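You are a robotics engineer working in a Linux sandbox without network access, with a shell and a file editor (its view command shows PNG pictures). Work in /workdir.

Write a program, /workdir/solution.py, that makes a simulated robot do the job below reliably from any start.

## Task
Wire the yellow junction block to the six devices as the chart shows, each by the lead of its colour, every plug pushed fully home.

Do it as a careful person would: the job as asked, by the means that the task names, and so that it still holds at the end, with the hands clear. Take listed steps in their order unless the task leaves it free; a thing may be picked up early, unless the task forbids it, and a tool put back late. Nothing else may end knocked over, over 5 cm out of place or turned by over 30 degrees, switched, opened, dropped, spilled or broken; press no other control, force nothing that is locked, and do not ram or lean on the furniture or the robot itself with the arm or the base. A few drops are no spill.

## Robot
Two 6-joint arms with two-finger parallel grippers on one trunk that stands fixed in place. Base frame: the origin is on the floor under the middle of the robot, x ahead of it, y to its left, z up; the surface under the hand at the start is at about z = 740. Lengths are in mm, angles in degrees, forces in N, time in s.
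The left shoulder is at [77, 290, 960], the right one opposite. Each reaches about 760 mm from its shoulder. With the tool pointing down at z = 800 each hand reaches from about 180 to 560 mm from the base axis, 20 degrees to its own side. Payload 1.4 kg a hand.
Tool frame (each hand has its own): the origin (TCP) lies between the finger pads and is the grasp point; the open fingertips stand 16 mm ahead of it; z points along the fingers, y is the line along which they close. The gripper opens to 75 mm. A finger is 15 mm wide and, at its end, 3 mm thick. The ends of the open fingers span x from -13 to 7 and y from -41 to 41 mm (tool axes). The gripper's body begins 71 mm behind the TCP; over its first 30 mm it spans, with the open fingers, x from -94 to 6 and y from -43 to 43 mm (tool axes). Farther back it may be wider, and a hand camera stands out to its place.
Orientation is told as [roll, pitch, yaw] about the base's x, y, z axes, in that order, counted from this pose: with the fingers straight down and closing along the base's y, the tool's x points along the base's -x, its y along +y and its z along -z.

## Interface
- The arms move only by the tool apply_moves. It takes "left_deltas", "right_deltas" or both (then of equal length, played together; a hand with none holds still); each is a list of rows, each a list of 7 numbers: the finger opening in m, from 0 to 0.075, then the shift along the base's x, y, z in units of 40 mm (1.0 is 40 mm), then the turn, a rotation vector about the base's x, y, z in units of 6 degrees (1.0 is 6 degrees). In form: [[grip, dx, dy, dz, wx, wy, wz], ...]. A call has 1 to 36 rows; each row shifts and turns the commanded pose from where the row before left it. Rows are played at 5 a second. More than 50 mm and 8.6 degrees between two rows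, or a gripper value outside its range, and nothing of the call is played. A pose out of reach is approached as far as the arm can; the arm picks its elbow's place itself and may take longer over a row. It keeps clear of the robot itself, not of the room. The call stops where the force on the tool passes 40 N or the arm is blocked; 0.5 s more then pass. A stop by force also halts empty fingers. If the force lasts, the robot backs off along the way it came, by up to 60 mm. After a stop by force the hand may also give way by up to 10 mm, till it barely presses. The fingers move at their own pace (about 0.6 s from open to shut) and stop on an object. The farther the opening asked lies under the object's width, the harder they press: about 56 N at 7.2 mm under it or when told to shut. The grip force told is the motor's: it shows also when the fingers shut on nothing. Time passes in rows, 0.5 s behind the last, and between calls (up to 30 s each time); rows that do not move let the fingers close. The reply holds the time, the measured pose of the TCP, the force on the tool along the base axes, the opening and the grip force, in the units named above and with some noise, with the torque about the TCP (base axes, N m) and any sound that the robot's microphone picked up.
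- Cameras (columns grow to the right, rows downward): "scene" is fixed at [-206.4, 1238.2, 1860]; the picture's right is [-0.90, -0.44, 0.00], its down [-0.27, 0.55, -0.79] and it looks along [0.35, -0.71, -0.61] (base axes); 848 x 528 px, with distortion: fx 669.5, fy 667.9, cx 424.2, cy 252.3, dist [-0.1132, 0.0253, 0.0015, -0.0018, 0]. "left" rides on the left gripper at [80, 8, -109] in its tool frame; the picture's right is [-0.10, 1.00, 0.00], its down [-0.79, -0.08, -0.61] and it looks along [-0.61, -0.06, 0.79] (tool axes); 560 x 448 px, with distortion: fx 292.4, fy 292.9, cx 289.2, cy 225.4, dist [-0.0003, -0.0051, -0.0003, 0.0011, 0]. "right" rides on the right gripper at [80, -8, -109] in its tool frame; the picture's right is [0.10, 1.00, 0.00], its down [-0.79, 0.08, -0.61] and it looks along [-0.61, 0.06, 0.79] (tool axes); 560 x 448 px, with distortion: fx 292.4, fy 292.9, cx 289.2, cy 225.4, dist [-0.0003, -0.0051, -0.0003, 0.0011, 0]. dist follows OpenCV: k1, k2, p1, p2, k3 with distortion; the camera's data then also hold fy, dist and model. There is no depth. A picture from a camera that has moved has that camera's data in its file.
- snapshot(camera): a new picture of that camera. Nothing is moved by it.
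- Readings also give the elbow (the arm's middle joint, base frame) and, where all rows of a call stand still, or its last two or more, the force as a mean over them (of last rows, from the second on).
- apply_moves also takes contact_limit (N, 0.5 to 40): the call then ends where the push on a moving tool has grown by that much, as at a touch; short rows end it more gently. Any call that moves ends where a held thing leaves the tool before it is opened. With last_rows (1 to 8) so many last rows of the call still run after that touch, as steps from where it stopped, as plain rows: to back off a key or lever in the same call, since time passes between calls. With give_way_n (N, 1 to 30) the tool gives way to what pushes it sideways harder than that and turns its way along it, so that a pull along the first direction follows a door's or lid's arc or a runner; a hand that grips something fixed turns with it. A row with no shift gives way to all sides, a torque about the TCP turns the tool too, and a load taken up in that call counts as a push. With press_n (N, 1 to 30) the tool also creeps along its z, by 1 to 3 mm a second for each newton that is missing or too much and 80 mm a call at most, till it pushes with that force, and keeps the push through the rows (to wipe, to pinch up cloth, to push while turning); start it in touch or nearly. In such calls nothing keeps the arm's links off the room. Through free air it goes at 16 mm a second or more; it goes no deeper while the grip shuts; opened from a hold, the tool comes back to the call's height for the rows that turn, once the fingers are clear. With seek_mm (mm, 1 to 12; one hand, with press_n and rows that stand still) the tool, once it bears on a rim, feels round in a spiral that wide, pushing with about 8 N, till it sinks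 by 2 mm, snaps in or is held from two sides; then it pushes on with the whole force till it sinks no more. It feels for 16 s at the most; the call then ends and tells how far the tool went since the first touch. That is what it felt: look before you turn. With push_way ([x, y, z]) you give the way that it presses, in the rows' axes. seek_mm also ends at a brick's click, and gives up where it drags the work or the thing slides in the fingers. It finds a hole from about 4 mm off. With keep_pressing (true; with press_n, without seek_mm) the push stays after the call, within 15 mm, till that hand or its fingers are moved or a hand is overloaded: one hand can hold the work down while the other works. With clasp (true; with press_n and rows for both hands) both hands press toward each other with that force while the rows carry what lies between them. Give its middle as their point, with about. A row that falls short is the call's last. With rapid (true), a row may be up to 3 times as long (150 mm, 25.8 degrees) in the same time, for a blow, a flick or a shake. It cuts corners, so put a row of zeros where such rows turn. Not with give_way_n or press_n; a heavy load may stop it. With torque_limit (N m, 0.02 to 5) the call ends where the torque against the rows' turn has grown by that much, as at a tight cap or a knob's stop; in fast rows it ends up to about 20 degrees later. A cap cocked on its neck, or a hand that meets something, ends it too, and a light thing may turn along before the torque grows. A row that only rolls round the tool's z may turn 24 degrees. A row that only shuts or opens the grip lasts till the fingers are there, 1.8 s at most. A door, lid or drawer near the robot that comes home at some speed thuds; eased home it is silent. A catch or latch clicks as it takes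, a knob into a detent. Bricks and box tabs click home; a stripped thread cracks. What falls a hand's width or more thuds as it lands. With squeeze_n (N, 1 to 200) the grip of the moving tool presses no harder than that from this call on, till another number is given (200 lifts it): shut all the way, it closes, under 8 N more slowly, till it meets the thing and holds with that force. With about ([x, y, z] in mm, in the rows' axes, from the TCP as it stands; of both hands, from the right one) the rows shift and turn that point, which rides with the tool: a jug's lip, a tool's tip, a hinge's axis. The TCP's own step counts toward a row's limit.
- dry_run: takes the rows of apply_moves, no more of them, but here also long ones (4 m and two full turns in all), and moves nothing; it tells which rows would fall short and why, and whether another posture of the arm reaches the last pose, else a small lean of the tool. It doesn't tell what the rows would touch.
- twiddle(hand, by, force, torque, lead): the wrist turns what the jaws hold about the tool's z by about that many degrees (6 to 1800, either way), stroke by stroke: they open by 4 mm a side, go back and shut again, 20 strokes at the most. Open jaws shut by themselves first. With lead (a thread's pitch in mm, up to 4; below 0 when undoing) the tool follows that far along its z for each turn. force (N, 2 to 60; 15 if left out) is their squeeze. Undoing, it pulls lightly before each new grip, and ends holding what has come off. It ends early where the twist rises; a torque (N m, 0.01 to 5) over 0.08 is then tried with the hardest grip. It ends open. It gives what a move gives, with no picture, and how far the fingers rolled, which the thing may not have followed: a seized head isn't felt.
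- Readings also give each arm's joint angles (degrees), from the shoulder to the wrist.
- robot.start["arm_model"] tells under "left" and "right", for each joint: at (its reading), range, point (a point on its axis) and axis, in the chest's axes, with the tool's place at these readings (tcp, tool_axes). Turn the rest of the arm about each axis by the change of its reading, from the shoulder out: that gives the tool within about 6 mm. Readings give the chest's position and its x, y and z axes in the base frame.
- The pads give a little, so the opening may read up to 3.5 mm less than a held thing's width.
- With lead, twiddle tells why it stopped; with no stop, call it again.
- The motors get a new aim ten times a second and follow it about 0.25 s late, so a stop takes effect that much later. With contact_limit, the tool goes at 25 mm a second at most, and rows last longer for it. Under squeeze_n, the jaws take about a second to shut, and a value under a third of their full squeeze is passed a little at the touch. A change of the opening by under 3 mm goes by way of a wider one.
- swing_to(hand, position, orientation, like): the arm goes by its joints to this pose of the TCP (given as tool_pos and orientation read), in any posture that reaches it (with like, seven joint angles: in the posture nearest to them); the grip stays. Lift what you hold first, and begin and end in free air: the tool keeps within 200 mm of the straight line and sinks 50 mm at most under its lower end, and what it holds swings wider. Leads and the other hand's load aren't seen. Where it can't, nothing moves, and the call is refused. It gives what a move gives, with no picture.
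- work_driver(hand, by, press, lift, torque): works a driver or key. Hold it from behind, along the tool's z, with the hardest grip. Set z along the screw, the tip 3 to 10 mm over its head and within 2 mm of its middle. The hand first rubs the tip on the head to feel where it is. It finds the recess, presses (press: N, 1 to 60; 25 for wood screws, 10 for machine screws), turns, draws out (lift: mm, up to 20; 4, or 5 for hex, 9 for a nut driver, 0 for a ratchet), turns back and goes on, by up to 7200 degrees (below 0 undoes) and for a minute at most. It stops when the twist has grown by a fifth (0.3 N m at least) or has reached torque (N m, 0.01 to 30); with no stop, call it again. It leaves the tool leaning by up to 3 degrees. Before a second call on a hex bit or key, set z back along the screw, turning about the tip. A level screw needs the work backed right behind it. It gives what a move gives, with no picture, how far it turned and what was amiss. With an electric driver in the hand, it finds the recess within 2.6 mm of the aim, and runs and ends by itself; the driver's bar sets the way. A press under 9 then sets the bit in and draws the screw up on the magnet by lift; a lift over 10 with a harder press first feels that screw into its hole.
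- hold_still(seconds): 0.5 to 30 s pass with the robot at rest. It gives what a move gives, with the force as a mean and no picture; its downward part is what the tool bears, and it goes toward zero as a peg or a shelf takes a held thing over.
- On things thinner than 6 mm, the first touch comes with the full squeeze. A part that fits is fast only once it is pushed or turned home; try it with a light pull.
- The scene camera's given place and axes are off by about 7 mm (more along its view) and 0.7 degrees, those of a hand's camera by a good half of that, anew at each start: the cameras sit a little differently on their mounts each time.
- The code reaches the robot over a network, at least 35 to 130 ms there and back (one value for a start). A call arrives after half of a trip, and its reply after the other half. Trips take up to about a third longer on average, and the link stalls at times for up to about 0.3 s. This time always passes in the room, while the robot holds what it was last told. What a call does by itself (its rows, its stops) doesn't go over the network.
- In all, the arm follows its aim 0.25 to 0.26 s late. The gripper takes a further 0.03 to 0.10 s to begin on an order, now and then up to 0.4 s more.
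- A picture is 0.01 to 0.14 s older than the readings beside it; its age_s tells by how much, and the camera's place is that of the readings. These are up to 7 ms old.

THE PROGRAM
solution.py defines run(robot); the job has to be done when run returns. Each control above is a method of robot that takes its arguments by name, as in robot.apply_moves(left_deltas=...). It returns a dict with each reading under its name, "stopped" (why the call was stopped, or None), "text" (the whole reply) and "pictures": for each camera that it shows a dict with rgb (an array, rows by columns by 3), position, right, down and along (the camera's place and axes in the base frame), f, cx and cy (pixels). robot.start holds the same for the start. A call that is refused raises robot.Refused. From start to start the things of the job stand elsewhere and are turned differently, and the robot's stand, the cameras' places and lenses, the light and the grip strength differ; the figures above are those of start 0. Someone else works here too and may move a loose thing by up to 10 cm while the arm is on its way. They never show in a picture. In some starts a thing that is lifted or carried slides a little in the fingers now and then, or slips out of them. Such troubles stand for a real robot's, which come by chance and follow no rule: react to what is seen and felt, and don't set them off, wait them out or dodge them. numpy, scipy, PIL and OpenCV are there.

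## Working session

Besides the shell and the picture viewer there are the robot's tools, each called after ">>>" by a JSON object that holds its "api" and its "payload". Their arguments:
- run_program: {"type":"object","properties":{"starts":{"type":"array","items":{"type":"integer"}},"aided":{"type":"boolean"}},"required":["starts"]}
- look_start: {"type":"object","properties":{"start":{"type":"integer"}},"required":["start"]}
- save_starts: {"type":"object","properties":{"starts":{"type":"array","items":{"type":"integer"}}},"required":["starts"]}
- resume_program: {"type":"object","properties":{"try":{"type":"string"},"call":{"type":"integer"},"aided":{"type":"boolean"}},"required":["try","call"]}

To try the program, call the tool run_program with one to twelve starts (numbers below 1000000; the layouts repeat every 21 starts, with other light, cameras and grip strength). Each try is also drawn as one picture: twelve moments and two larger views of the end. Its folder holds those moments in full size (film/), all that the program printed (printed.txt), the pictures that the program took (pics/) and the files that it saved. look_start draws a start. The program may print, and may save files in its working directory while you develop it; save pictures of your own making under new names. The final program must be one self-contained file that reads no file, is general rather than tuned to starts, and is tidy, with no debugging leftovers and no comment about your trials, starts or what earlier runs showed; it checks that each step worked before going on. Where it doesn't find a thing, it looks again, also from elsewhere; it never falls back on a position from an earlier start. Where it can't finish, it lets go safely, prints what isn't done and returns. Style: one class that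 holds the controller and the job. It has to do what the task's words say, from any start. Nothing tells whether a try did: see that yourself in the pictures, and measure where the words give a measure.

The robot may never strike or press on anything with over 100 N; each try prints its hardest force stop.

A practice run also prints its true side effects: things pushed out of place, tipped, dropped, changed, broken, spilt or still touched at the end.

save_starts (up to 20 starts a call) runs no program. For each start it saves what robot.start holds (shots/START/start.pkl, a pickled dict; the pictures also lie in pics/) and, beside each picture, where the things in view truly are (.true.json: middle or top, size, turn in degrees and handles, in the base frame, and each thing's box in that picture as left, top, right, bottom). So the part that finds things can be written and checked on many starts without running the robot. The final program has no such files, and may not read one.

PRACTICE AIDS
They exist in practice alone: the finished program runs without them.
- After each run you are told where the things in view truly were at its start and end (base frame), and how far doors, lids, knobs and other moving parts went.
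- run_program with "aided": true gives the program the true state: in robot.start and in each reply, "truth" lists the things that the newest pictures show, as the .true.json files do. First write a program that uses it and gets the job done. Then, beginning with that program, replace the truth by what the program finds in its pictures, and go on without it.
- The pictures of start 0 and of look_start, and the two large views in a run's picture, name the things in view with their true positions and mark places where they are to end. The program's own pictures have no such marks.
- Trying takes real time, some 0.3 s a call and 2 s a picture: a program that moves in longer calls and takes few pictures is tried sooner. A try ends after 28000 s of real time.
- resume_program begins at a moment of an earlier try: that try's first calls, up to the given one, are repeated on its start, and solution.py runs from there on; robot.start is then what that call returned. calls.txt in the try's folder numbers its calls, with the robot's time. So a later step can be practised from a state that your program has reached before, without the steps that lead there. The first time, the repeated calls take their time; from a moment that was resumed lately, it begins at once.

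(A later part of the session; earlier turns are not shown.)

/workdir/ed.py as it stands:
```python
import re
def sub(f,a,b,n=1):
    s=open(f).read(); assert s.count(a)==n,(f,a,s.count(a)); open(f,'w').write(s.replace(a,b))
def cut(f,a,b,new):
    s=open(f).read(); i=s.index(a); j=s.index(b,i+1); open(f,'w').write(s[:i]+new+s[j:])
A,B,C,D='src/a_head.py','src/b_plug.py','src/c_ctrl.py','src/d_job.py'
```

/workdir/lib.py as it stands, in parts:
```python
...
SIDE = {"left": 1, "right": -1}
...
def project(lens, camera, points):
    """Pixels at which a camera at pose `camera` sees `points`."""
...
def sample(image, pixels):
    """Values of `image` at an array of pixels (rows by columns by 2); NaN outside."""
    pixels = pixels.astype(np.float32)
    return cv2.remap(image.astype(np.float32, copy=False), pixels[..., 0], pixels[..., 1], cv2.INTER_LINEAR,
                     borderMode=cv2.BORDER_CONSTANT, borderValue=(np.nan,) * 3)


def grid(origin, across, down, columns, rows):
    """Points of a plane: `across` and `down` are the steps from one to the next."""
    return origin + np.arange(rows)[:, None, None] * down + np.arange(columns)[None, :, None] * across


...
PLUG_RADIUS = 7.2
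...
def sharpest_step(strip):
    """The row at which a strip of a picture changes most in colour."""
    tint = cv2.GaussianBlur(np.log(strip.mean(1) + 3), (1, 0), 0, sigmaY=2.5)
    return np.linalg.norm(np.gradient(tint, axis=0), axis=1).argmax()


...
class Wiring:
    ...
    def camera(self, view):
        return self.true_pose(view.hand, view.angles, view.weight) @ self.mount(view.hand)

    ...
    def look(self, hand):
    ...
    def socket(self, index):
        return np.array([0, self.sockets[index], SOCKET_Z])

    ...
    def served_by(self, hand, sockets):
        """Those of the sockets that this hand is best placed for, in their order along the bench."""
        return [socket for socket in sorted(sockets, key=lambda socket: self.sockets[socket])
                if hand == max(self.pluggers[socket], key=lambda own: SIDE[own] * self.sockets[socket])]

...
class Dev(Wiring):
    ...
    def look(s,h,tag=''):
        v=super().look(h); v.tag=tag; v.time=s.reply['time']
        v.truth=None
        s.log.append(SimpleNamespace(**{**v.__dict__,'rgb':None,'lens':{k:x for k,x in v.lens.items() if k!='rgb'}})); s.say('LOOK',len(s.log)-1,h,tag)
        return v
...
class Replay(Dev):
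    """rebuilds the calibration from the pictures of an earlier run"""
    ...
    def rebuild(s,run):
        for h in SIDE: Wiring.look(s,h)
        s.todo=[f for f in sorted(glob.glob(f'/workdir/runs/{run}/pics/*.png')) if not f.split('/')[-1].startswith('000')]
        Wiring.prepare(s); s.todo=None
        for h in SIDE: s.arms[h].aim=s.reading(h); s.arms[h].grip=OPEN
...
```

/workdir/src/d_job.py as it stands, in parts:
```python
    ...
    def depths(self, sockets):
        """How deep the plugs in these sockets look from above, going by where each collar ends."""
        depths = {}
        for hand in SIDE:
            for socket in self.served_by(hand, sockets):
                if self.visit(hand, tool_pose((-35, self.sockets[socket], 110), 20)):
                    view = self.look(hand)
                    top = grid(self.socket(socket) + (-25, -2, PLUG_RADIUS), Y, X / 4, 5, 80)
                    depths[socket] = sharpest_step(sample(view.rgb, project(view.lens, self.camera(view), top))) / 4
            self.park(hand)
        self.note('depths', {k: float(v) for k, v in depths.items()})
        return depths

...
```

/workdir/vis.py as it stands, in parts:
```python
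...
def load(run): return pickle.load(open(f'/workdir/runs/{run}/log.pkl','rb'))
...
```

```bash
cd /workdir && python3 - <<'EOF'
from ed import *
sub(D,'Y, X / 4, 5, 80)','Y, X / 4, 5, 72)')
EOF
python3 final.py && cp solution.py solution_final_v3.py && python3 -m py_compile solution.py && diff solution_final_v2.py solution.py; md5sum solution.py
```

```text
undefined set()
unknown attrs set() lines 1526
303a304,309
> def sharpest_step(strip):
>     """The row at which a strip of a picture changes most in colour."""
>     tint = cv2.GaussianBlur(np.log(strip.mean(1) + 3), (1, 0), 0, sigmaY=2.5)
>     return np.linalg.norm(np.gradient(tint, axis=0), axis=1).argmax()
> 
> 
1454c1460,1479
<     def press_all(self, sockets):
---
>     def served_by(self, hand, sockets):
>         """Those of the sockets that this hand is best placed for, in their order along the bench."""
>         return [socket for socket in sorted(sockets, key=lambda socket: self.sockets[socket])
>                 if hand == max(self.pluggers[socket], key=lambda own: SIDE[own] * self.sockets[socket])]
> 
>     def depths(self, sockets):
>         """How deep the plugs in these sockets look from above, going by where each collar ends."""
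>         depths = {}
>         for hand in SIDE:
>             for socket in self.served_by(hand, sockets):
>                 if self.visit(hand, tool_pose((-35, self.sockets[socket], 110), 20)):
>                     view = self.look(hand)
>                     top = grid(self.socket(socket) + (-25, -2, PLUG_RADIUS), Y, X / 4, 5, 72)
>                     depths[socket] = sharpest_step(sample(view.rgb, project(view.lens, self.camera(view), top))) / 4
>             self.park(hand)
>         return depths
> 
>     def press_all(self, sockets, watched):
>         """Presses plugs home. That may tug at other leads: a watched plug that is seen to move back is due again."""
>         before = self.depths(watched)
1456,1458c1481,1482
<             for socket in sorted(sockets, key=lambda socket: self.sockets[socket]):
<                 if hand == max(self.pluggers[socket], key=lambda own: SIDE[own] * self.sockets[socket]):
<                     self.attempt(hand, self.press_home, hand, socket)
---
>             for socket in self.served_by(hand, sockets):
>                 self.attempt(hand, self.press_home, hand, socket)
1459a1484
>         self.firm -= {socket for socket, depth in self.depths(watched).items() if depth < before[socket] - 1.2}
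1475c1500
<                    or [k for k in self.home - self.firm if presses[k] < 4 and job is None])
---
>                    or [k for k in self.home - self.firm if presses[k] < 5 and job is None])
1478c1503
<                 self.press_all(due)
---
>                 self.press_all(due, () if job else self.home)
62623ce8d9150bcb58445b0d5646ff4a  solution.py
```

>>> {"api": "run_program", "payload": {"starts": [840,841,843,844,845,847,849,850,852,854,855,859]}}

```text
start 840: the program ran to its end; ended at 1159 s after 566 calls; force stops 0; side effects: none; picture: runs/038_start840/film.png
truly, at the start (base frame, mm): grey lead middle [290.0, -1.0, 744.0]; grey plug middle [370.0, 116.0, 747.0], turned -56.0 degrees; grey plug middle [440.0, 10.0, 747.0], turned -68.0 degrees; orange lead middle [320.0, 250.0, 743.0]; orange plug middle [457.0, 271.0, 747.0], turned -99.0 degrees; orange plug middle [444.0, 188.0, 747.0], turned -99.0 degrees; green lead middle [322.0, -350.0, 743.0]; green plug middle [429.0, -262.0, 747.0], turned -68.0 degrees; green plug middle [460.0, -340.0, 747.0], turned -68.0 degrees; purple lead middle [297.0, 360.0, 743.0]; purple plug middle [430.0, 399.0, 747.0], turned -91.0 degrees; purple plug middle [428.0, 315.0, 747.0], turned -91.0 degrees; black lead middle [331.0, 99.0, 743.0]; black plug middle [464.0, 136.0, 747.0], turned -90.0 degrees; black plug middle [463.0, 52.0, 747.0], turned -93.0 degrees; yellow lead middle [343.0, -107.0, 743.0]
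truly, at the end (base frame, mm): grey lead middle [408.0, -31.0, 766.0]; grey plug middle [513.0, -166.0, 779.0], turned 92.0 degrees; grey plug middle [514.0, 120.0, 779.0], turned -89.0 degrees; orange lead middle [404.0, 224.0, 758.0]; orange plug middle [514.0, 369.0, 780.0], turned -89.0 degrees; orange plug middle [514.0, 82.0, 780.0], turned -90.0 degrees; green lead middle [396.0, 164.0, 762.0]; green plug middle [514.0, 292.0, 780.0], turned -89.0 degrees; green plug middle [514.0, 44.0, 780.0], turned -90.0 degrees; purple lead middle [398.0, 125.0, 770.0]; purple plug middle [514.0, 6.0, 780.0], turned -90.0 degrees; purple plug middle [514.0, 216.0, 780.0], turned 90.0 degrees; black lead middle [403.0, -176.0, 762.0]; black plug middle [514.0, -32.0, 780.0], turned -90.0 degrees; black plug middle [514.0, -320.0, 780.0], turned -90.0 degrees; yellow lead middle [388.0, -157.0, 756.0]
All six leads are plugged in.

start 841: the program ran to its end; ended at 1245 s after 662 calls; force stops 0; side effects: none; picture: runs/038_start841/film.png
truly, at the start (base frame, mm): grey lead middle [335.0, -50.0, 743.0]; grey plug middle [471.0, -21.0, 747.0], turned -96.0 degrees; grey plug middle [462.0, -105.0, 747.0], turned -96.0 degrees; orange lead middle [266.0, 198.0, 743.0]; orange plug middle [394.0, 251.0, 747.0], turned -85.0 degrees; orange plug middle [402.0, 168.0, 747.0], turned -85.0 degrees; green lead middle [255.0, -250.0, 743.0]; green plug middle [371.0, -174.0, 747.0], turned -74.0 degrees; green plug middle [394.0, -255.0, 747.0], turned -74.0 degrees; purple lead middle [339.0, 370.0, 743.0]; purple plug middle [475.0, 395.0, 747.0], turned -97.0 degrees; purple plug middle [465.0, 312.0, 747.0], turned -97.0 degrees; black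 lead middle [344.0, 90.0, 743.0]; black plug middle [477.0, 127.0, 747.0], turned -92.0 degrees; black plug middle [475.0, 43.0, 747.0], turned -92.0 degrees; yellow lead middle [340.0, -219.0, 745.0]
truly, at the end (base frame, mm): grey lead middle [406.0, -28.0, 775.0]; grey plug middle [513.0, -166.0, 779.0], turned 92.0 degrees; grey plug middle [514.0, 120.0, 779.0], turned -90.0 degrees; orange lead middle [406.0, 230.0, 763.0]; orange plug middle [514.0, 82.0, 780.0], turned -90.0 degrees; orange plug middle [514.0, 370.0, 780.0], turned 89.0 degrees; green lead middle [398.0, 169.0, 778.0]; green plug middle [514.0, 44.0, 780.0], turned -90.0 degrees; green plug middle [514.0, 293.0, 780.0], turned 89.0 degrees; purple lead middle [401.0, 129.0, 769.0]; purple plug middle [514.0, 6.0, 780.0], turned -90.0 degrees; purple plug middle [514.0, 216.0, 780.0], turned 90.0 degrees; black lead middle [403.0, -176.0, 761.0]; black plug middle [514.0, -32.0, 779.0], turned -90.0 degrees; black plug middle [514.0, -320.0, 780.0], turned -90.0 degrees; yellow lead middle [390.0, -152.0, 756.0]
All six leads are plugged in.

start 843: the program ran to its end; ended at 1239 s after 582 calls; force stops 0; side effects: none; picture: runs/038_start843/film.png
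truly, at the start (base frame, mm): grey lead middle [267.0, 6.0, 744.0]; grey plug middle [390.0, 69.0, 747.0], turned -80.0 degrees; grey plug middle [404.0, -14.0, 747.0], turned -80.0 degrees; orange lead middle [286.0, 269.0, 743.0]; orange plug middle [422.0, 296.0, 747.0], turned -96.0 degrees; orange plug middle [413.0, 213.0, 747.0], turned -96.0 degrees; green lead middle [349.0, -338.0, 743.0]; green plug middle [467.0, -264.0, 747.0], turned -76.0 degrees; green plug middle [488.0, -346.0, 747.0], turned -76.0 degrees; purple lead middle [348.0, 372.0, 743.0]; purple plug middle [475.0, 428.0, 747.0], turned -84.0 degrees; purple plug middle [484.0, 344.0, 747.0], turned -84.0 degrees; black lead middle [349.0, 64.0, 743.0]; black plug middle [482.0, 102.0, 747.0], turned -91.0 degrees; black plug middle [480.0, 18.0, 747.0], turned -92.0 degrees; yellow lead middle [289.0, -146.0, 743.0]
truly, at the end (base frame, mm): grey lead middle [403.0, -23.0, 761.0]; grey plug middle [514.0, 120.0, 780.0], turned -90.0 degrees; grey plug middle [514.0, -166.0, 780.0], turned -90.0 degrees; orange lead middle [408.0, 230.0, 767.0]; orange plug middle [514.0, 82.0, 780.0], turned -90.0 degrees; orange plug middle [514.0, 370.0, 780.0], turned 90.0 degrees; green lead middle [399.0, 178.0, 777.0]; green plug middle [514.0, 44.0, 780.0], turned -90.0 degrees; green plug middle [514.0, 293.0, 780.0], turned 91.0 degrees; purple lead middle [395.0, 103.0, 768.0]; purple plug middle [514.0, 6.0, 780.0], turned 90.0 degrees; purple plug middle [514.0, 216.0, 780.0], turned -90.0 degrees; black lead middle [407.0, -182.0, 766.0]; black plug middle [514.0, -320.0, 780.0], turned 90.0 degrees; black plug middle [514.0, -32.0, 780.0], turned -90.0 degrees; yellow lead middle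 [388.0, -156.0, 757.0]
Trying again: the lead has slipped out of the right hand.
All six leads are plugged in.

start 844: the program ran to its end; ended at 1079 s after 529 calls; force stops 0; side effects: none; picture: runs/038_start844/film.png
truly, at the start (base frame, mm): grey lead middle [318.0, -137.0, 744.0]; grey plug middle [401.0, -27.0, 747.0], turned -56.0 degrees; grey plug middle [452.0, -95.0, 747.0], turned -57.0 degrees; orange lead middle [321.0, 270.0, 745.0]; orange plug middle [449.0, 299.0, 748.0], turned 112.0 degrees; orange plug middle [438.0, 233.0, 747.0], turned 63.0 degrees; green lead middle [319.0, -345.0, 743.0]; green plug middle [444.0, -286.0, 747.0], turned -82.0 degrees; green plug middle [455.0, -370.0, 747.0], turned -82.0 degrees; purple lead middle [306.0, 389.0, 743.0]; purple plug middle [444.0, 407.0, 747.0], turned -100.0 degrees; purple plug middle [429.0, 325.0, 747.0], turned -100.0 degrees; black lead middle [341.0, 133.0, 743.0]; black plug middle [476.0, 137.0, 747.0], turned -105.0 degrees; black plug middle [462.0, 61.0, 747.0], turned -104.0 degrees; yellow lead middle [287.0, -191.0, 743.0]
truly, at the end (base frame, mm): grey lead middle [402.0, -24.0, 766.0]; grey plug middle [514.0, 120.0, 780.0], turned -90.0 degrees; grey plug middle [514.0, -166.0, 780.0], turned -91.0 degrees; orange lead middle [404.0, 227.0, 762.0]; orange plug middle [514.0, 82.0, 779.0], turned 90.0 degrees; orange plug middle [514.0, 370.0, 780.0], turned 90.0 degrees; green lead middle [396.0, 165.0, 763.0]; green plug middle [514.0, 293.0, 781.0], turned -89.0 degrees; green plug middle [514.0, 44.0, 780.0], turned -90.0 degrees; purple lead middle [392.0, 109.0, 757.0]; purple plug middle [514.0, 216.0, 780.0], turned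 -90.0 degrees; purple plug middle [514.0, 6.0, 780.0], turned -90.0 degrees; black lead middle [404.0, -177.0, 759.0]; black plug middle [514.0, -32.0, 780.0], turned -90.0 degrees; black plug middle [514.0, -320.0, 780.0], turned -90.0 degrees; yellow lead middle [401.0, -166.0, 772.0]
All six leads are plugged in.

start 845: the program ran to its end; ended at 1413 s after 701 calls; force stops 0; side effects: none; picture: runs/038_start845/film.png
truly, at the start (base frame, mm): grey lead middle [335.0, -91.0, 743.0]; grey plug middle [445.0, -6.0, 747.0], turned -70.0 degrees; grey plug middle [474.0, -85.0, 747.0], turned -70.0 degrees; orange lead middle [285.0, 168.0, 743.0]; orange plug middle [423.0, 184.0, 747.0], turned -101.0 degrees; orange plug middle [407.0, 101.0, 747.0], turned -101.0 degrees; green lead middle [283.0, -275.0, 743.0]; green plug middle [419.0, -287.0, 747.0], turned -113.0 degrees; green plug middle [391.0, -363.0, 747.0], turned -110.0 degrees; purple lead middle [270.0, 335.0, 743.0]; purple plug middle [385.0, 413.0, 747.0], turned -73.0 degrees; purple plug middle [409.0, 332.0, 747.0], turned -73.0 degrees; black lead middle [276.0, 103.0, 744.0]; black plug middle [410.0, 137.0, 747.0], turned -93.0 degrees; black plug middle [406.0, 53.0, 747.0], turned -93.0 degrees; yellow lead middle [286.0, -193.0, 745.0]
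truly, at the end (base frame, mm): grey lead middle [412.0, -15.0, 774.0]; grey plug middle [514.0, -166.0, 780.0], turned -90.0 degrees; grey plug middle [514.0, 120.0, 779.0], turned 88.0 degrees; orange lead middle [408.0, 231.0, 757.0]; orange plug middle [514.0, 82.0, 780.0], turned -90.0 degrees; orange plug middle [514.0, 370.0, 780.0], turned 90.0 degrees; green lead middle [396.0, 161.0, 762.0]; green plug middle [514.0, 292.0, 779.0], turned -89.0 degrees; green plug middle [514.0, 44.0, 780.0], turned -90.0 degrees; purple lead middle [399.0, 123.0, 767.0]; purple plug middle [514.0, 6.0, 780.0], turned -90.0 degrees; black lead middle [404.0, -177.0, 759.0]; black plug middle [514.0, -32.0, 780.0], turned -90.0 degrees; black plug middle [514.0, -320.0, 780.0], turned -90.0 degrees; yellow lead middle [408.0, -160.0, 761.0]; yellow plug middle [513.0, -243.0, 779.0], turned -90.0 degrees
All six leads are plugged in.

start 847: the program ran to its end; ended at 1154 s after 593 calls; force stops 0; side effects: none; picture: runs/038_start847/film.png
truly, at the start (base frame, mm): grey lead middle [293.0, -63.0, 743.0]; grey plug middle [411.0, 10.0, 747.0], turned -76.0 degrees; grey plug middle [432.0, -72.0, 747.0], turned -76.0 degrees; orange lead middle [261.0, 201.0, 743.0]; orange plug middle [380.0, 263.0, 747.0], turned -80.0 degrees; orange plug middle [401.0, 193.0, 747.0], turned -78.0 degrees; green lead middle [308.0, -228.0, 746.0]; green plug middle [443.0, -297.0, 747.0], turned -124.0 degrees; green plug middle [354.0, -349.0, 747.0], turned -138.0 degrees; purple lead middle [256.0, 310.0, 743.0]; purple plug middle [366.0, 401.0, 747.0], turned -62.0 degrees; purple plug middle [386.0, 329.0, 747.0], turned -66.0 degrees;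 black lead middle [354.0, 132.0, 743.0]; black plug middle [480.0, 200.0, 747.0], turned -86.0 degrees; black plug middle [486.0, 116.0, 747.0], turned -86.0 degrees; yellow lead middle [297.0, -184.0, 743.0]
truly, at the end (base frame, mm): grey lead middle [407.0, -18.0, 766.0]; grey plug middle [514.0, -166.0, 780.0], turned -91.0 degrees; grey plug middle [514.0, 120.0, 779.0], turned 89.0 degrees; orange lead middle [410.0, 233.0, 757.0]; orange plug middle [514.0, 82.0, 780.0], turned -90.0 degrees; orange plug middle [514.0, 370.0, 780.0], turned 90.0 degrees; green lead middle [396.0, 160.0, 767.0]; green plug middle [514.0, 293.0, 780.0], turned -91.0 degrees; green plug middle [514.0, 44.0, 779.0], turned -90.0 degrees; purple lead middle [400.0, 123.0, 771.0]; purple plug middle [514.0, 6.0, 780.0], turned -90.0 degrees; purple plug middle [514.0, 216.0, 780.0], turned 89.0 degrees; black lead middle [402.0, -182.0, 778.0]; black plug middle [514.0, -32.0, 779.0], turned -90.0 degrees; black plug middle [513.0, -320.0, 780.0], turned -90.0 degrees; yellow lead middle [409.0, -174.0, 768.0]
All six leads are plugged in.

start 849: the program ran to its end; ended at 1073 s after 525 calls; force stops 0; side effects: none; picture: runs/038_start849/film.png
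truly, at the start (base frame, mm): grey lead middle [282.0, -62.0, 744.0]; grey plug middle [406.0, -1.0, 747.0], turned -82.0 degrees; grey plug middle [419.0, -84.0, 747.0], turned -82.0 degrees; orange lead middle [262.0, 207.0, 744.0]; orange plug middle [376.0, 284.0, 747.0], turned -74.0 degrees; orange plug middle [401.0, 203.0, 747.0], turned -74.0 degrees; green lead middle [329.0, -267.0, 744.0]; green plug middle [460.0, -284.0, 747.0], turned -118.0 degrees; green plug middle [438.0, -363.0, 747.0], turned -114.0 degrees; purple lead middle [338.0, 283.0, 743.0]; purple plug middle [452.0, 362.0, 747.0], turned -73.0 degrees; purple plug middle [477.0, 282.0, 747.0], turned -73.0 degrees; black lead middle [263.0, 8.0, 743.0]; black plug middle [400.0, 39.0, 747.0], turned -96.0 degrees; black plug middle [389.0, -47.0, 747.0], turned -90.0 degrees; yellow lead middle [294.0, -164.0, 745.0]
truly, at the end (base frame, mm): grey lead middle [402.0, -23.0, 762.0]; grey plug middle [514.0, 120.0, 779.0], turned -90.0 degrees; grey plug middle [513.0, -166.0, 779.0], turned -90.0 degrees; orange lead middle [404.0, 225.0, 759.0]; orange plug middle [514.0, 370.0, 780.0], turned -90.0 degrees; orange plug middle [514.0, 82.0, 780.0], turned -90.0 degrees; green lead middle [396.0, 167.0, 761.0]; green plug middle [514.0, 293.0, 780.0], turned -90.0 degrees; green plug middle [514.0, 44.0, 780.0], turned -90.0 degrees; purple lead middle [391.0, 110.0, 758.0]; purple plug middle [514.0, 216.0, 780.0], turned -90.0 degrees; purple plug middle [514.0, 6.0, 780.0], turned -90.0 degrees; black lead middle [403.0, -177.0, 761.0]; black plug middle [513.0, -32.0, 779.0], turned -90.0 degrees; black plug middle [514.0, -320.0, 780.0], turned -90.0 degrees; yellow lead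 middle [388.0, -155.0, 756.0]
All six leads are plugged in.

start 850: the program ran to its end; ended at 1384 s after 688 calls; force stops 0; side effects: none; picture: runs/038_start850/film.png
truly, at the start (base frame, mm): grey lead middle [310.0, 18.0, 744.0]; grey plug middle [443.0, -7.0, 747.0], turned -116.0 degrees; grey plug middle [415.0, -73.0, 747.0], turned -116.0 degrees; orange lead middle [346.0, 242.0, 743.0]; orange plug middle [479.0, 283.0, 747.0], turned -90.0 degrees; orange plug middle [478.0, 199.0, 747.0], turned -90.0 degrees; green lead middle [266.0, -354.0, 743.0]; green plug middle [381.0, -276.0, 747.0], turned -74.0 degrees; green plug middle [405.0, -357.0, 747.0], turned -74.0 degrees; purple lead middle [285.0, 364.0, 743.0]; purple plug middle [416.0, 406.0, 747.0], turned -90.0 degrees; purple plug middle [417.0, 322.0, 747.0], turned -90.0 degrees; black lead middle [339.0, 77.0, 744.0]; black plug middle [465.0, 141.0, 747.0], turned -77.0 degrees; black plug middle [471.0, 65.0, 747.0], turned -79.0 degrees; yellow lead middle [341.0, -120.0, 743.0]
truly, at the end (base frame, mm): grey lead middle [416.0, -19.0, 770.0]; grey plug middle [514.0, -166.0, 780.0], turned -90.0 degrees; grey plug middle [514.0, 120.0, 780.0], turned -89.0 degrees; orange lead middle [406.0, 230.0, 764.0]; orange plug middle [514.0, 82.0, 780.0], turned -90.0 degrees; orange plug middle [514.0, 370.0, 780.0], turned 90.0 degrees; green lead middle [396.0, 170.0, 765.0]; green plug middle [514.0, 293.0, 780.0], turned -90.0 degrees; green plug middle [514.0, 44.0, 780.0], turned -90.0 degrees; purple lead middle [415.0, 108.0, 760.0]; purple plug middle [514.0, 6.0, 780.0], turned -90.0 degrees; purple plug middle [514.0, 216.0, 780.0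], turned -90.0 degrees; black lead middle [408.0, -180.0, 778.0]; black plug middle [514.0, -32.0, 779.0], turned 89.0 degrees; black plug middle [514.0, -320.0, 780.0], turned -90.0 degrees; yellow lead middle [398.0, -159.0, 773.0]
Trying again: the black plug is not where it was seen.
Trying again: the right fingers did not get a clean hold.
All six leads are plugged in.

start 852: the program ran to its end; ended at 1213 s after 624 calls; force stops 0; side effects: none; picture: runs/038_start852/film.png
truly, at the start (base frame, mm): grey lead middle [314.0, -74.0, 745.0]; grey plug middle [417.0, -16.0, 747.0], turned -91.0 degrees; grey plug middle [469.0, -100.0, 747.0], turned -89.0 degrees; orange lead middle [327.0, 265.0, 743.0]; orange plug middle [472.0, 252.0, 747.0], turned -125.0 degrees; orange plug middle [424.0, 183.0, 747.0], turned -125.0 degrees; green lead middle [283.0, -278.0, 743.0]; green plug middle [394.0, -196.0, 747.0], turned -71.0 degrees; green plug middle [422.0, -275.0, 747.0], turned -71.0 degrees; purple lead middle [277.0, 360.0, 743.0]; purple plug middle [413.0, 388.0, 747.0], turned -96.0 degrees; purple plug middle [404.0, 304.0, 747.0], turned -96.0 degrees; black lead middle [279.0, 47.0, 743.0]; black plug middle [406.0, 102.0, 747.0], turned -84.0 degrees; black plug middle [415.0, 18.0, 747.0], turned -84.0 degrees; yellow lead middle [319.0, -84.0, 743.0]
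truly, at the end (base frame, mm): grey lead middle [403.0, -24.0, 760.0]; grey plug middle [514.0, 120.0, 780.0], turned -90.0 degrees; grey plug middle [513.0, -166.0, 779.0], turned -90.0 degrees; orange lead middle [408.0, 231.0, 758.0]; orange plug middle [514.0, 82.0, 780.0], turned -90.0 degrees; orange plug middle [514.0, 370.0, 780.0], turned 91.0 degrees; green lead middle [396.0, 169.0, 760.0]; green plug middle [514.0, 293.0, 780.0], turned -90.0 degrees; green plug middle [514.0, 44.0, 780.0], turned -90.0 degrees; purple lead middle [396.0, 118.0, 773.0]; purple plug middle [514.0, 6.0, 780.0], turned -90.0 degrees; purple plug middle [514.0, 216.0, 780.0], turned 89.0 degrees; black lead middle [406.0, -180.0, 767.0]; black plug middle [513.0, -320.0, 779.0], turned 90.0 degrees; black plug middle [514.0, -32.0, 780.0], turned -90.0 degrees; yellow lead middle [388.0, -156.0, 757.0]
All six leads are plugged in.

start 854: the program ran to its end; ended at 1161 s after 586 calls; force stops 0; side effects: none; picture: runs/038_start854/film.png
truly, at the start (base frame, mm): grey lead middle [327.0, -66.0, 743.0]; grey plug middle [456.0, -15.0, 747.0], turned -86.0 degrees; grey plug middle [462.0, -99.0, 747.0], turned -86.0 degrees; orange lead middle [251.0, 286.0, 743.0]; orange plug middle [384.0, 246.0, 747.0], turned -124.0 degrees; orange plug middle [336.0, 176.0, 747.0], turned -124.0 degrees; green lead middle [284.0, -331.0, 743.0]; green plug middle [411.0, -276.0, 747.0], turned -84.0 degrees; green plug middle [420.0, -360.0, 747.0], turned -84.0 degrees; purple lead middle [288.0, 403.0, 743.0]; purple plug middle [425.0, 425.0, 747.0], turned -98.0 degrees; purple plug middle [412.0, 342.0, 747.0], turned -98.0 degrees; black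 lead middle [340.0, 54.0, 743.0]; black plug middle [470.0, 102.0, 747.0], turned -87.0 degrees; black plug middle [474.0, 18.0, 747.0], turned -87.0 degrees; yellow lead middle [299.0, -216.0, 743.0]
truly, at the end (base frame, mm): grey lead middle [403.0, -24.0, 760.0]; grey plug middle [514.0, 120.0, 780.0], turned -89.0 degrees; grey plug middle [514.0, -166.0, 780.0], turned -91.0 degrees; orange lead middle [404.0, 226.0, 758.0]; orange plug middle [514.0, 370.0, 780.0], turned -90.0 degrees; orange plug middle [514.0, 82.0, 780.0], turned -90.0 degrees; green lead middle [396.0, 163.0, 761.0]; green plug middle [514.0, 293.0, 780.0], turned -90.0 degrees; green plug middle [514.0, 44.0, 780.0], turned -90.0 degrees; purple lead middle [398.0, 124.0, 769.0]; purple plug middle [514.0, 6.0, 780.0], turned -90.0 degrees; purple plug middle [514.0, 216.0, 780.0], turned 89.0 degrees; black lead middle [403.0, -176.0, 762.0]; black plug middle [513.0, -32.0, 779.0], turned -91.0 degrees; black plug middle [514.0, -320.0, 780.0], turned -91.0 degrees; yellow lead middle [409.0, -156.0, 759.0]
Trying again: the green plug did not go in.
All six leads are plugged in.

start 855: the program ran to its end; ended at 1084 s after 519 calls; force stops 0; side effects: none; picture: runs/038_start855/film.png
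truly, at the start (base frame, mm): grey lead middle [333.0, -103.0, 745.0]; grey plug middle [436.0, -10.0, 747.0], turned -62.0 degrees; grey plug middle [468.0, -79.0, 747.0], turned -71.0 degrees; orange lead middle [279.0, 173.0, 744.0]; orange plug middle [420.0, 177.0, 747.0], turned -106.0 degrees; orange plug middle [387.0, 79.0, 747.0], turned -116.0 degrees; green lead middle [270.0, -364.0, 743.0]; green plug middle [380.0, -281.0, 747.0], turned -70.0 degrees; green plug middle [409.0, -360.0, 747.0], turned -70.0 degrees; purple lead middle [294.0, 344.0, 743.0]; purple plug middle [430.0, 316.0, 747.0], turned -119.0 degrees; purple plug middle [389.0, 242.0, 747.0], turned -119.0 degrees; black lead middle [338.0, 75.0, 743.0]; black plug middle [461.0, 134.0, 747.0], turned -86.0 degrees; black plug middle [477.0, 48.0, 747.0], turned -85.0 degrees; yellow lead middle [345.0, -139.0, 744.0]
truly, at the end (base frame, mm): grey lead middle [402.0, -21.0, 764.0]; grey plug middle [514.0, 120.0, 780.0], turned -90.0 degrees; grey plug middle [513.0, -166.0, 779.0], turned -90.0 degrees; orange lead middle [404.0, 225.0, 760.0]; orange plug middle [514.0, 370.0, 780.0], turned -90.0 degrees; orange plug middle [514.0, 82.0, 780.0], turned -90.0 degrees; green lead middle [396.0, 167.0, 761.0]; green plug middle [514.0, 293.0, 780.0], turned -89.0 degrees; green plug middle [514.0, 44.0, 780.0], turned -90.0 degrees; purple lead middle [391.0, 111.0, 756.0]; purple plug middle [514.0, 216.0, 780.0], turned -90.0 degrees; purple plug middle [513.0, 6.0, 779.0], turned -91.0 degrees; black lead middle [408.0, -186.0, 761.0]; black plug middle [514.0, -320.0, 780.0], turned 90.0 degrees; black plug middle [514.0, -32.0, 780.0], turned -90.0 degrees; yellow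 lead middle [393.0, -170.0, 771.0]
All six leads are plugged in.

start 859: the program ran to its end; ended at 1064 s after 532 calls; force stops 0; side effects: none; picture: runs/038_start859/film.png
truly, at the start (base frame, mm): grey lead middle [332.0, -36.0, 743.0]; grey plug middle [467.0, -4.0, 747.0], turned -94.0 degrees; grey plug middle [461.0, -88.0, 747.0], turned -95.0 degrees; orange lead middle [302.0, 187.0, 743.0]; orange plug middle [407.0, 277.0, 747.0], turned -67.0 degrees; orange plug middle [440.0, 200.0, 747.0], turned -67.0 degrees; green lead middle [288.0, -302.0, 743.0]; green plug middle [423.0, -273.0, 747.0], turned -95.0 degrees; green plug middle [416.0, -356.0, 747.0], turned -95.0 degrees; purple lead middle [353.0, 360.0, 743.0]; purple plug middle [483.0, 408.0, 747.0], turned -87.0 degrees; purple plug middle [487.0, 324.0, 747.0], turned -87.0 degrees; black lead middle [272.0, 55.0, 743.0]; black plug middle [393.0, 123.0, 747.0], turned -78.0 degrees; black plug middle [410.0, 40.0, 747.0], turned -78.0 degrees; yellow lead middle [313.0, -200.0, 743.0]
truly, at the end (base frame, mm): grey lead middle [403.0, -22.0, 763.0]; grey plug middle [514.0, 120.0, 780.0], turned -90.0 degrees; grey plug middle [514.0, -166.0, 780.0], turned -90.0 degrees; orange lead middle [404.0, 225.0, 758.0]; orange plug middle [514.0, 370.0, 780.0], turned -90.0 degrees; orange plug middle [514.0, 82.0, 780.0], turned -90.0 degrees; green lead middle [397.0, 167.0, 759.0]; green plug middle [514.0, 293.0, 780.0], turned -90.0 degrees; green plug middle [514.0, 44.0, 780.0], turned -90.0 degrees; purple lead middle [395.0, 119.0, 771.0]; purple plug middle [514.0, 6.0, 780.0], turned -90.0 degrees; purple plug middle [514.0, 216.0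, 780.0], turned 91.0 degrees; black lead middle [407.0, -180.0, 763.0]; black plug middle [514.0, -320.0, 780.0], turned 90.0 degrees; black plug middle [513.0, -32.0, 779.0], turned -90.0 degrees; yellow lead middle [392.0, -169.0, 768.0]
All six leads are plugged in.
```

```bash
cd /workdir && cat > topcheck.py <<'EOF'
import sys,glob,json,cv2,numpy as np
out,runs=sys.argv[1],sys.argv[2:]
def last_pass(r,hand):
    fs=sorted(glob.glob(f'runs/{r}/pics/*_{hand}.png'),key=lambda p:int(p.split('/')[-1].split('_')[0]))
    return fs[-8:-2]
def crop(f,lab):
    im=cv2.imread(f)[::-1,::-1]
    im=(np.clip((im/255.)**.75*1.05,0,1)*255).astype(np.uint8)
    im=np.ascontiguousarray(cv2.resize(im[215:335,110:430],None,fx=1.25,fy=1.25,interpolation=cv2.INTER_CUBIC))
    cv2.putText(im,lab,(4,14),0,.5,(0,255,255),1); return im
tiles=[]
for r in runs:
    fs=last_pass(r,'right')
    tiles+= [crop(fs[4],r[-3:]+' block'),crop(fs[1],r[-3:]+' valve')]
tiles=[np.hstack(tiles[i:i+4]) for i in range(0,len(tiles),4)]
cv2.imwrite(out,np.vstack(tiles))
EOF
python3 topcheck.py tmp/x.png $(cd runs; ls -d 038*)
python3 - <<'EOF'
import glob,json
for h in ('left','right'):
    fs=sorted(glob.glob(f'/workdir/runs/038_start845/pics/*_{h}.png'),key=lambda p:int(p.split('/')[-1].split('_')[0]))[-9:]
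    print([(f.split('/')[-1],[round(x) for x in json.load(open(f[:-4]+'.json'))['position']]) for f in fs])
EOF
```

```text
[('625_left.png', [388, 375, 925]), ('725_left.png', [384, 52, 929]), ('727_left.png', [386, 88, 925]), ('729_left.png', [383, 125, 927]), ('731_left.png', [384, 221, 926]), ('733_left.png', [381, 300, 924]), ('735_left.png', [385, 376, 925]), ('754_left.png', [234, 161, 989]), ('756_left.png', [232, 333, 1083])]
[('638_right.png', [375, 14, 923]), ('738_right.png', [381, -326, 926]), ('740_right.png', [379, -244, 921]), ('742_right.png', [378, -164, 923]), ('744_right.png', [376, -63, 920]), ('746_right.png', [377, -26, 922]), ('748_right.png', [376, 16, 921]), ('751_right.png', [226, -98, 986]), ('757_right.png', [247, -317, 1076])]
```

View /workdir/tmp/x.png

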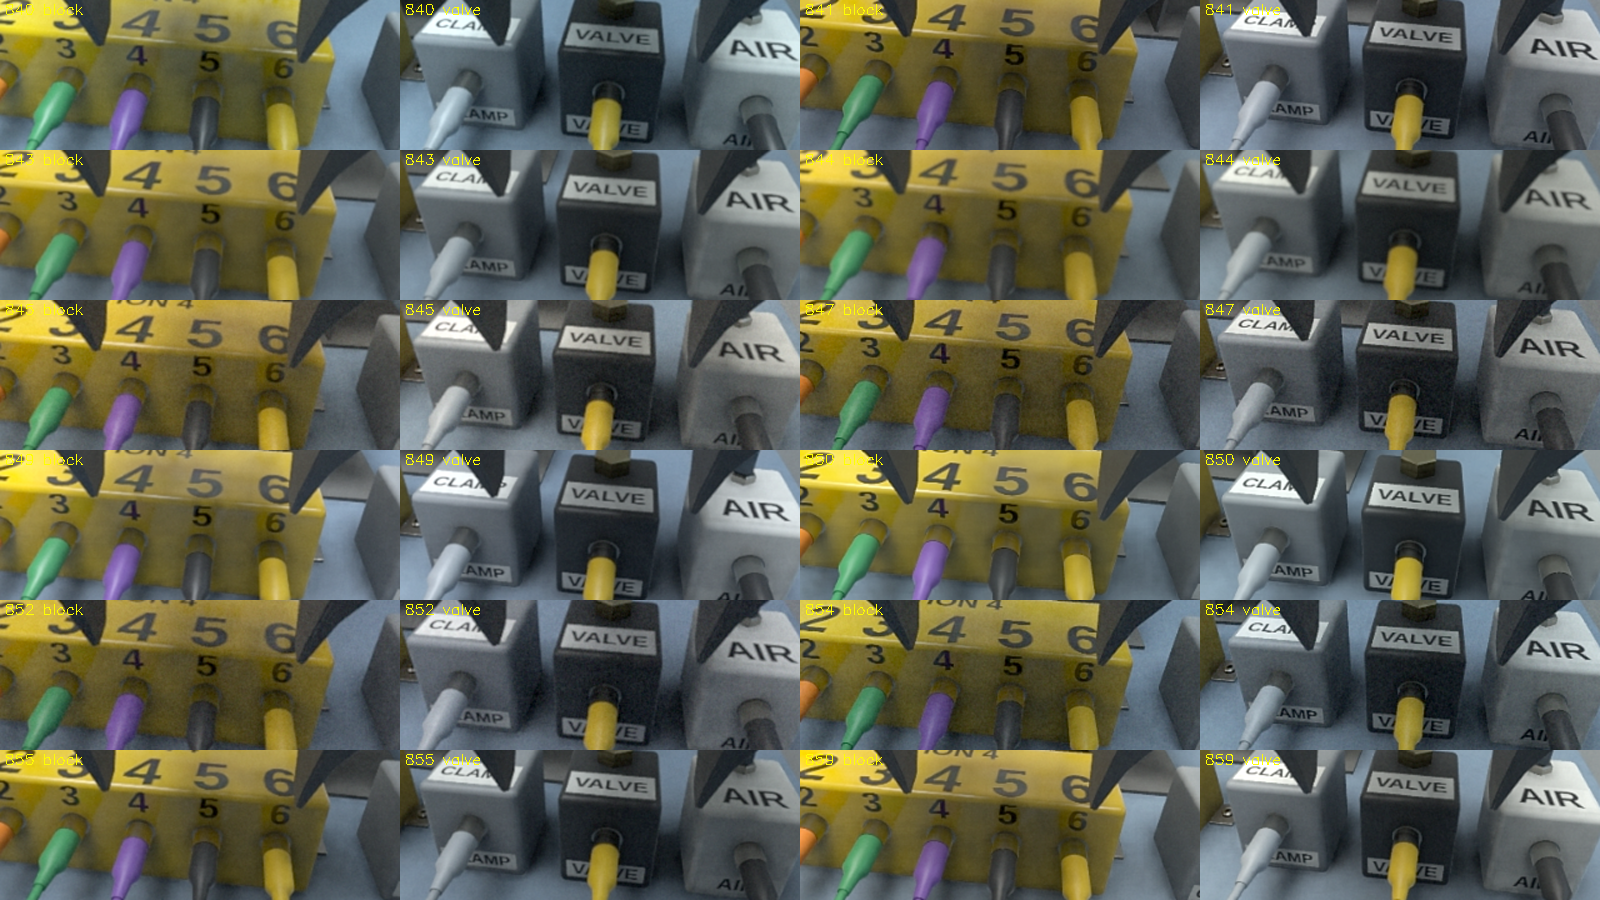

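>>> {"api": "save_starts", "payload": {"starts": [840,841,843,844,845,847,849,850,852,854,855,859]}}

```text
shots/840: start.pkl, pics/000_scene.true.json, pics/000_right.true.json, pics/000_left.true.json
shots/841: start.pkl, pics/000_scene.true.json, pics/000_right.true.json, pics/000_left.true.json
shots/843: start.pkl, pics/000_scene.true.json, pics/000_right.true.json, pics/000_left.true.json
shots/844: start.pkl, pics/000_scene.true.json, pics/000_right.true.json, pics/000_left.true.json
shots/845: start.pkl, pics/000_scene.true.json, pics/000_right.true.json, pics/000_left.true.json
shots/847: start.pkl, pics/000_scene.true.json, pics/000_right.true.json, pics/000_left.true.json
shots/849: start.pkl, pics/000_scene.true.json, pics/000_right.true.json, pics/000_left.true.json
shots/850: start.pkl, pics/000_scene.true.json, pics/000_right.true.json, pics/000_left.true.json
shots/852: start.pkl, pics/000_scene.true.json, pics/000_right.true.json, pics/000_left.true.json
shots/854: start.pkl, pics/000_scene.true.json, pics/000_right.true.json, pics/000_left.true.json
shots/855: start.pkl, pics/000_scene.true.json, pics/000_right.true.json, pics/000_left.true.json
shots/859: start.pkl, pics/000_scene.true.json, pics/000_right.true.json, pics/000_left.true.json
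```

```bash
cd /workdir && cat > t36.py <<'EOF'
import sys,os
os.makedirs('/workdir/tmp/off',exist_ok=True); os.chdir('/workdir/tmp/off')
exec(open('/workdir/lib.py').read())
run=sys.argv[1]; n=run.split('start')[1]
st=pickle.load(open(f'/workdir/shots/{n}/start.pkl','rb'))
class Fake:
    start=st
    def snapshot(s,camera): return st
d=Replay(Fake()); d.rebuild(run)
out={}
for h in SIDE:
    fs=sorted(glob.glob(f'/workdir/runs/{run}/pics/*_{h}.png'),key=lambda p:int(p.split('/')[-1].split('_')[0]))[-8:-2]
    for k,f in zip(d.served_by(h,range(12)),fs):
        d.todo=[f]; v=d.look(h)
        assert abs(d.camera(v)[1,3]-d.sockets[k])<20,(k,f)
        out[k]=(h,sharpest_step(sample(v.rgb,project(v.lens,d.camera(v),grid(d.socket(k)+(-25,-2,PLUG_RADIUS),Y,X/4,5,72))))/4)
med={h:np.median([x for k,(g,x) in out.items() if g==h and d.wanted[k]!='yellow']) for h in SIDE}
print(n,' '.join(f'{d.wanted[k][:3]}{"B" if k<6 else "D"}:{x-med[h]:+.1f}' for k,(h,x) in out.items()))
EOF
for r in $(cd runs; ls -d 038*); do timeout 200 python3 t36.py $r 2>&1 | tail -1; done
python3 -c "
import cv2,numpy as np
im=cv2.imread('runs/038_start845/pics/731_left.png')[::-1,::-1][180:400]
cv2.imwrite('tmp/x.png',cv2.resize((np.clip((im/255.)**.75,0,1)*255).astype(np.uint8),None,fx=2,fy=2,interpolation=cv2.INTER_CUBIC))"
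```

```text
840 greB:+0.0 oraB:-0.8 greB:-0.8 purD:+0.0 greD:+1.0 oraD:+1.0 blaD:-0.9 yelD:-0.1 greD:-0.9 yelB:+0.6 blaB:+0.9 purB:+2.6
841 greB:-1.5 oraB:+0.2 greB:-1.0 purD:+0.0 greD:+0.5 oraD:+0.0 blaD:-2.9 yelD:-1.6 greD:-1.9 yelB:+0.4 blaB:+3.6 purB:+1.9
843 greB:-0.2 oraB:+0.0 greB:+0.0 purD:+0.2 greD:+0.5 oraD:+0.0 blaD:-1.2 yelD:-0.8 greD:-0.2 yelB:+0.5 blaB:+0.2 purB:+1.8
844 greB:-0.6 oraB:-1.6 greB:+0.4 purD:-0.4 greD:+1.1 oraD:+0.4 blaD:-0.6 yelD:-0.1 greD:-0.1 yelB:+0.6 blaB:+0.1 purB:+0.9
845 greB:+0.0 oraB:+0.0 greB:-0.2 purD:+0.5 greD:-0.5 oraD:+1.5 blaD:-0.8 yelD:-1.2 greD:-0.8 yelB:+0.5 blaB:+0.8 purB:+1.5
847 greB:+0.4 oraB:+0.4 greB:-0.1 purD:-0.4 greD:+0.1 oraD:-1.1 blaD:+0.0 yelD:+0.0 greD:-0.2 yelB:+1.2 blaB:+0.0 purB:+0.2
849 greB:-0.4 oraB:-0.1 greB:+0.1 purD:+0.1 greD:+0.4 oraD:-1.1 blaD:+0.0 yelD:-0.2 greD:-0.8 yelB:+0.8 blaB:+0.0 purB:+1.8
850 greB:-1.0 oraB:+0.0 greB:+0.0 purD:-0.5 greD:+0.5 oraD:+0.5 blaD:-1.5 yelD:-1.5 greD:-0.5 yelB:+0.0 blaB:+0.5 purB:+1.5
852 greB:+0.0 oraB:+0.0 greB:+0.8 purD:+0.0 greD:+0.2 oraD:-0.5 blaD:-0.4 yelD:+0.4 greD:-0.4 yelB:+0.6 blaB:+0.4 purB:+1.4
854 greB:+0.1 oraB:-0.1 greB:+0.1 purD:-0.6 greD:+0.1 oraD:-0.4 blaD:+0.4 yelD:-0.1 greD:+0.1 yelB:-0.1 blaB:-0.9 purB:-0.1
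855 greB:-0.6 oraB:-0.4 greB:+0.6 purD:-0.6 greD:+0.4 oraD:+0.9 blaD:-1.0 yelD:+0.2 greD:-0.5 yelB:+1.2 blaB:+1.2 purB:+0.5
859 greB:+0.1 oraB:+0.6 greB:-0.4 purD:-0.1 greD:-0.1 oraD:+0.1 blaD:-0.2 yelD:+0.2 greD:+0.2 yelB:+0.2 blaB:-0.2 purB:+1.5
```

View /workdir/tmp/x.png

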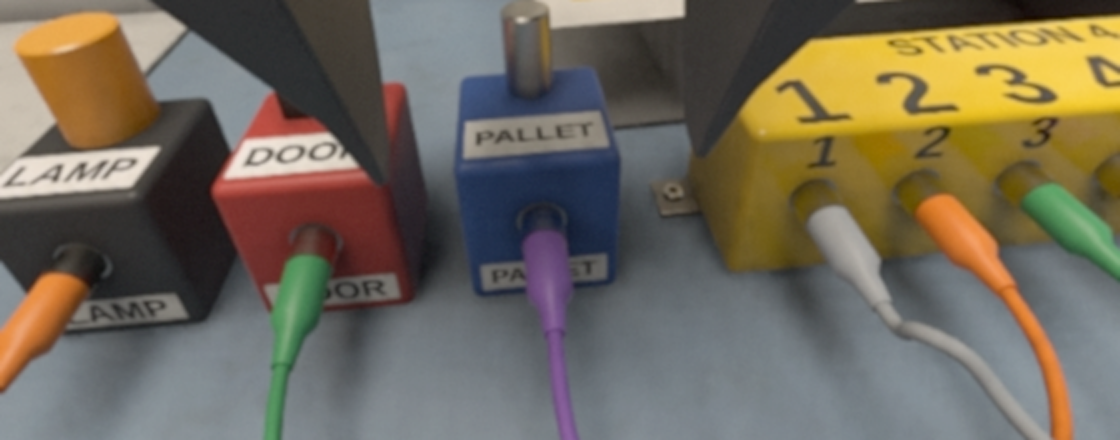

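```bash
cd /workdir && md5sum solution.py solution_final_v3.py; grep -n "open(\|pickle\|truth\|self.note\|imwrite\|import " solution.py; grep -n "print(" solution.py
```

```text
62623ce8d9150bcb58445b0d5646ff4a  solution.py
62623ce8d9150bcb58445b0d5646ff4a  solution_final_v3.py
7:from collections import Counter
8:from contextlib import suppress
9:from functools import lru_cache, partial
10:from itertools import combinations, permutations, product
11:from types import SimpleNamespace
13:import cv2
14:import numpy as np
15:from scipy.optimize import least_squares, linear_sum_assignment
16:from scipy.spatial.transform import Rotation
1456:            print(f"Trying again: {trouble}.")
1516:            print(f"Stopped: {trouble}.")
1522:        print(f"Not done: the {', '.join(undone)} lead(s)." if undone else "All six leads are plugged in.")
```

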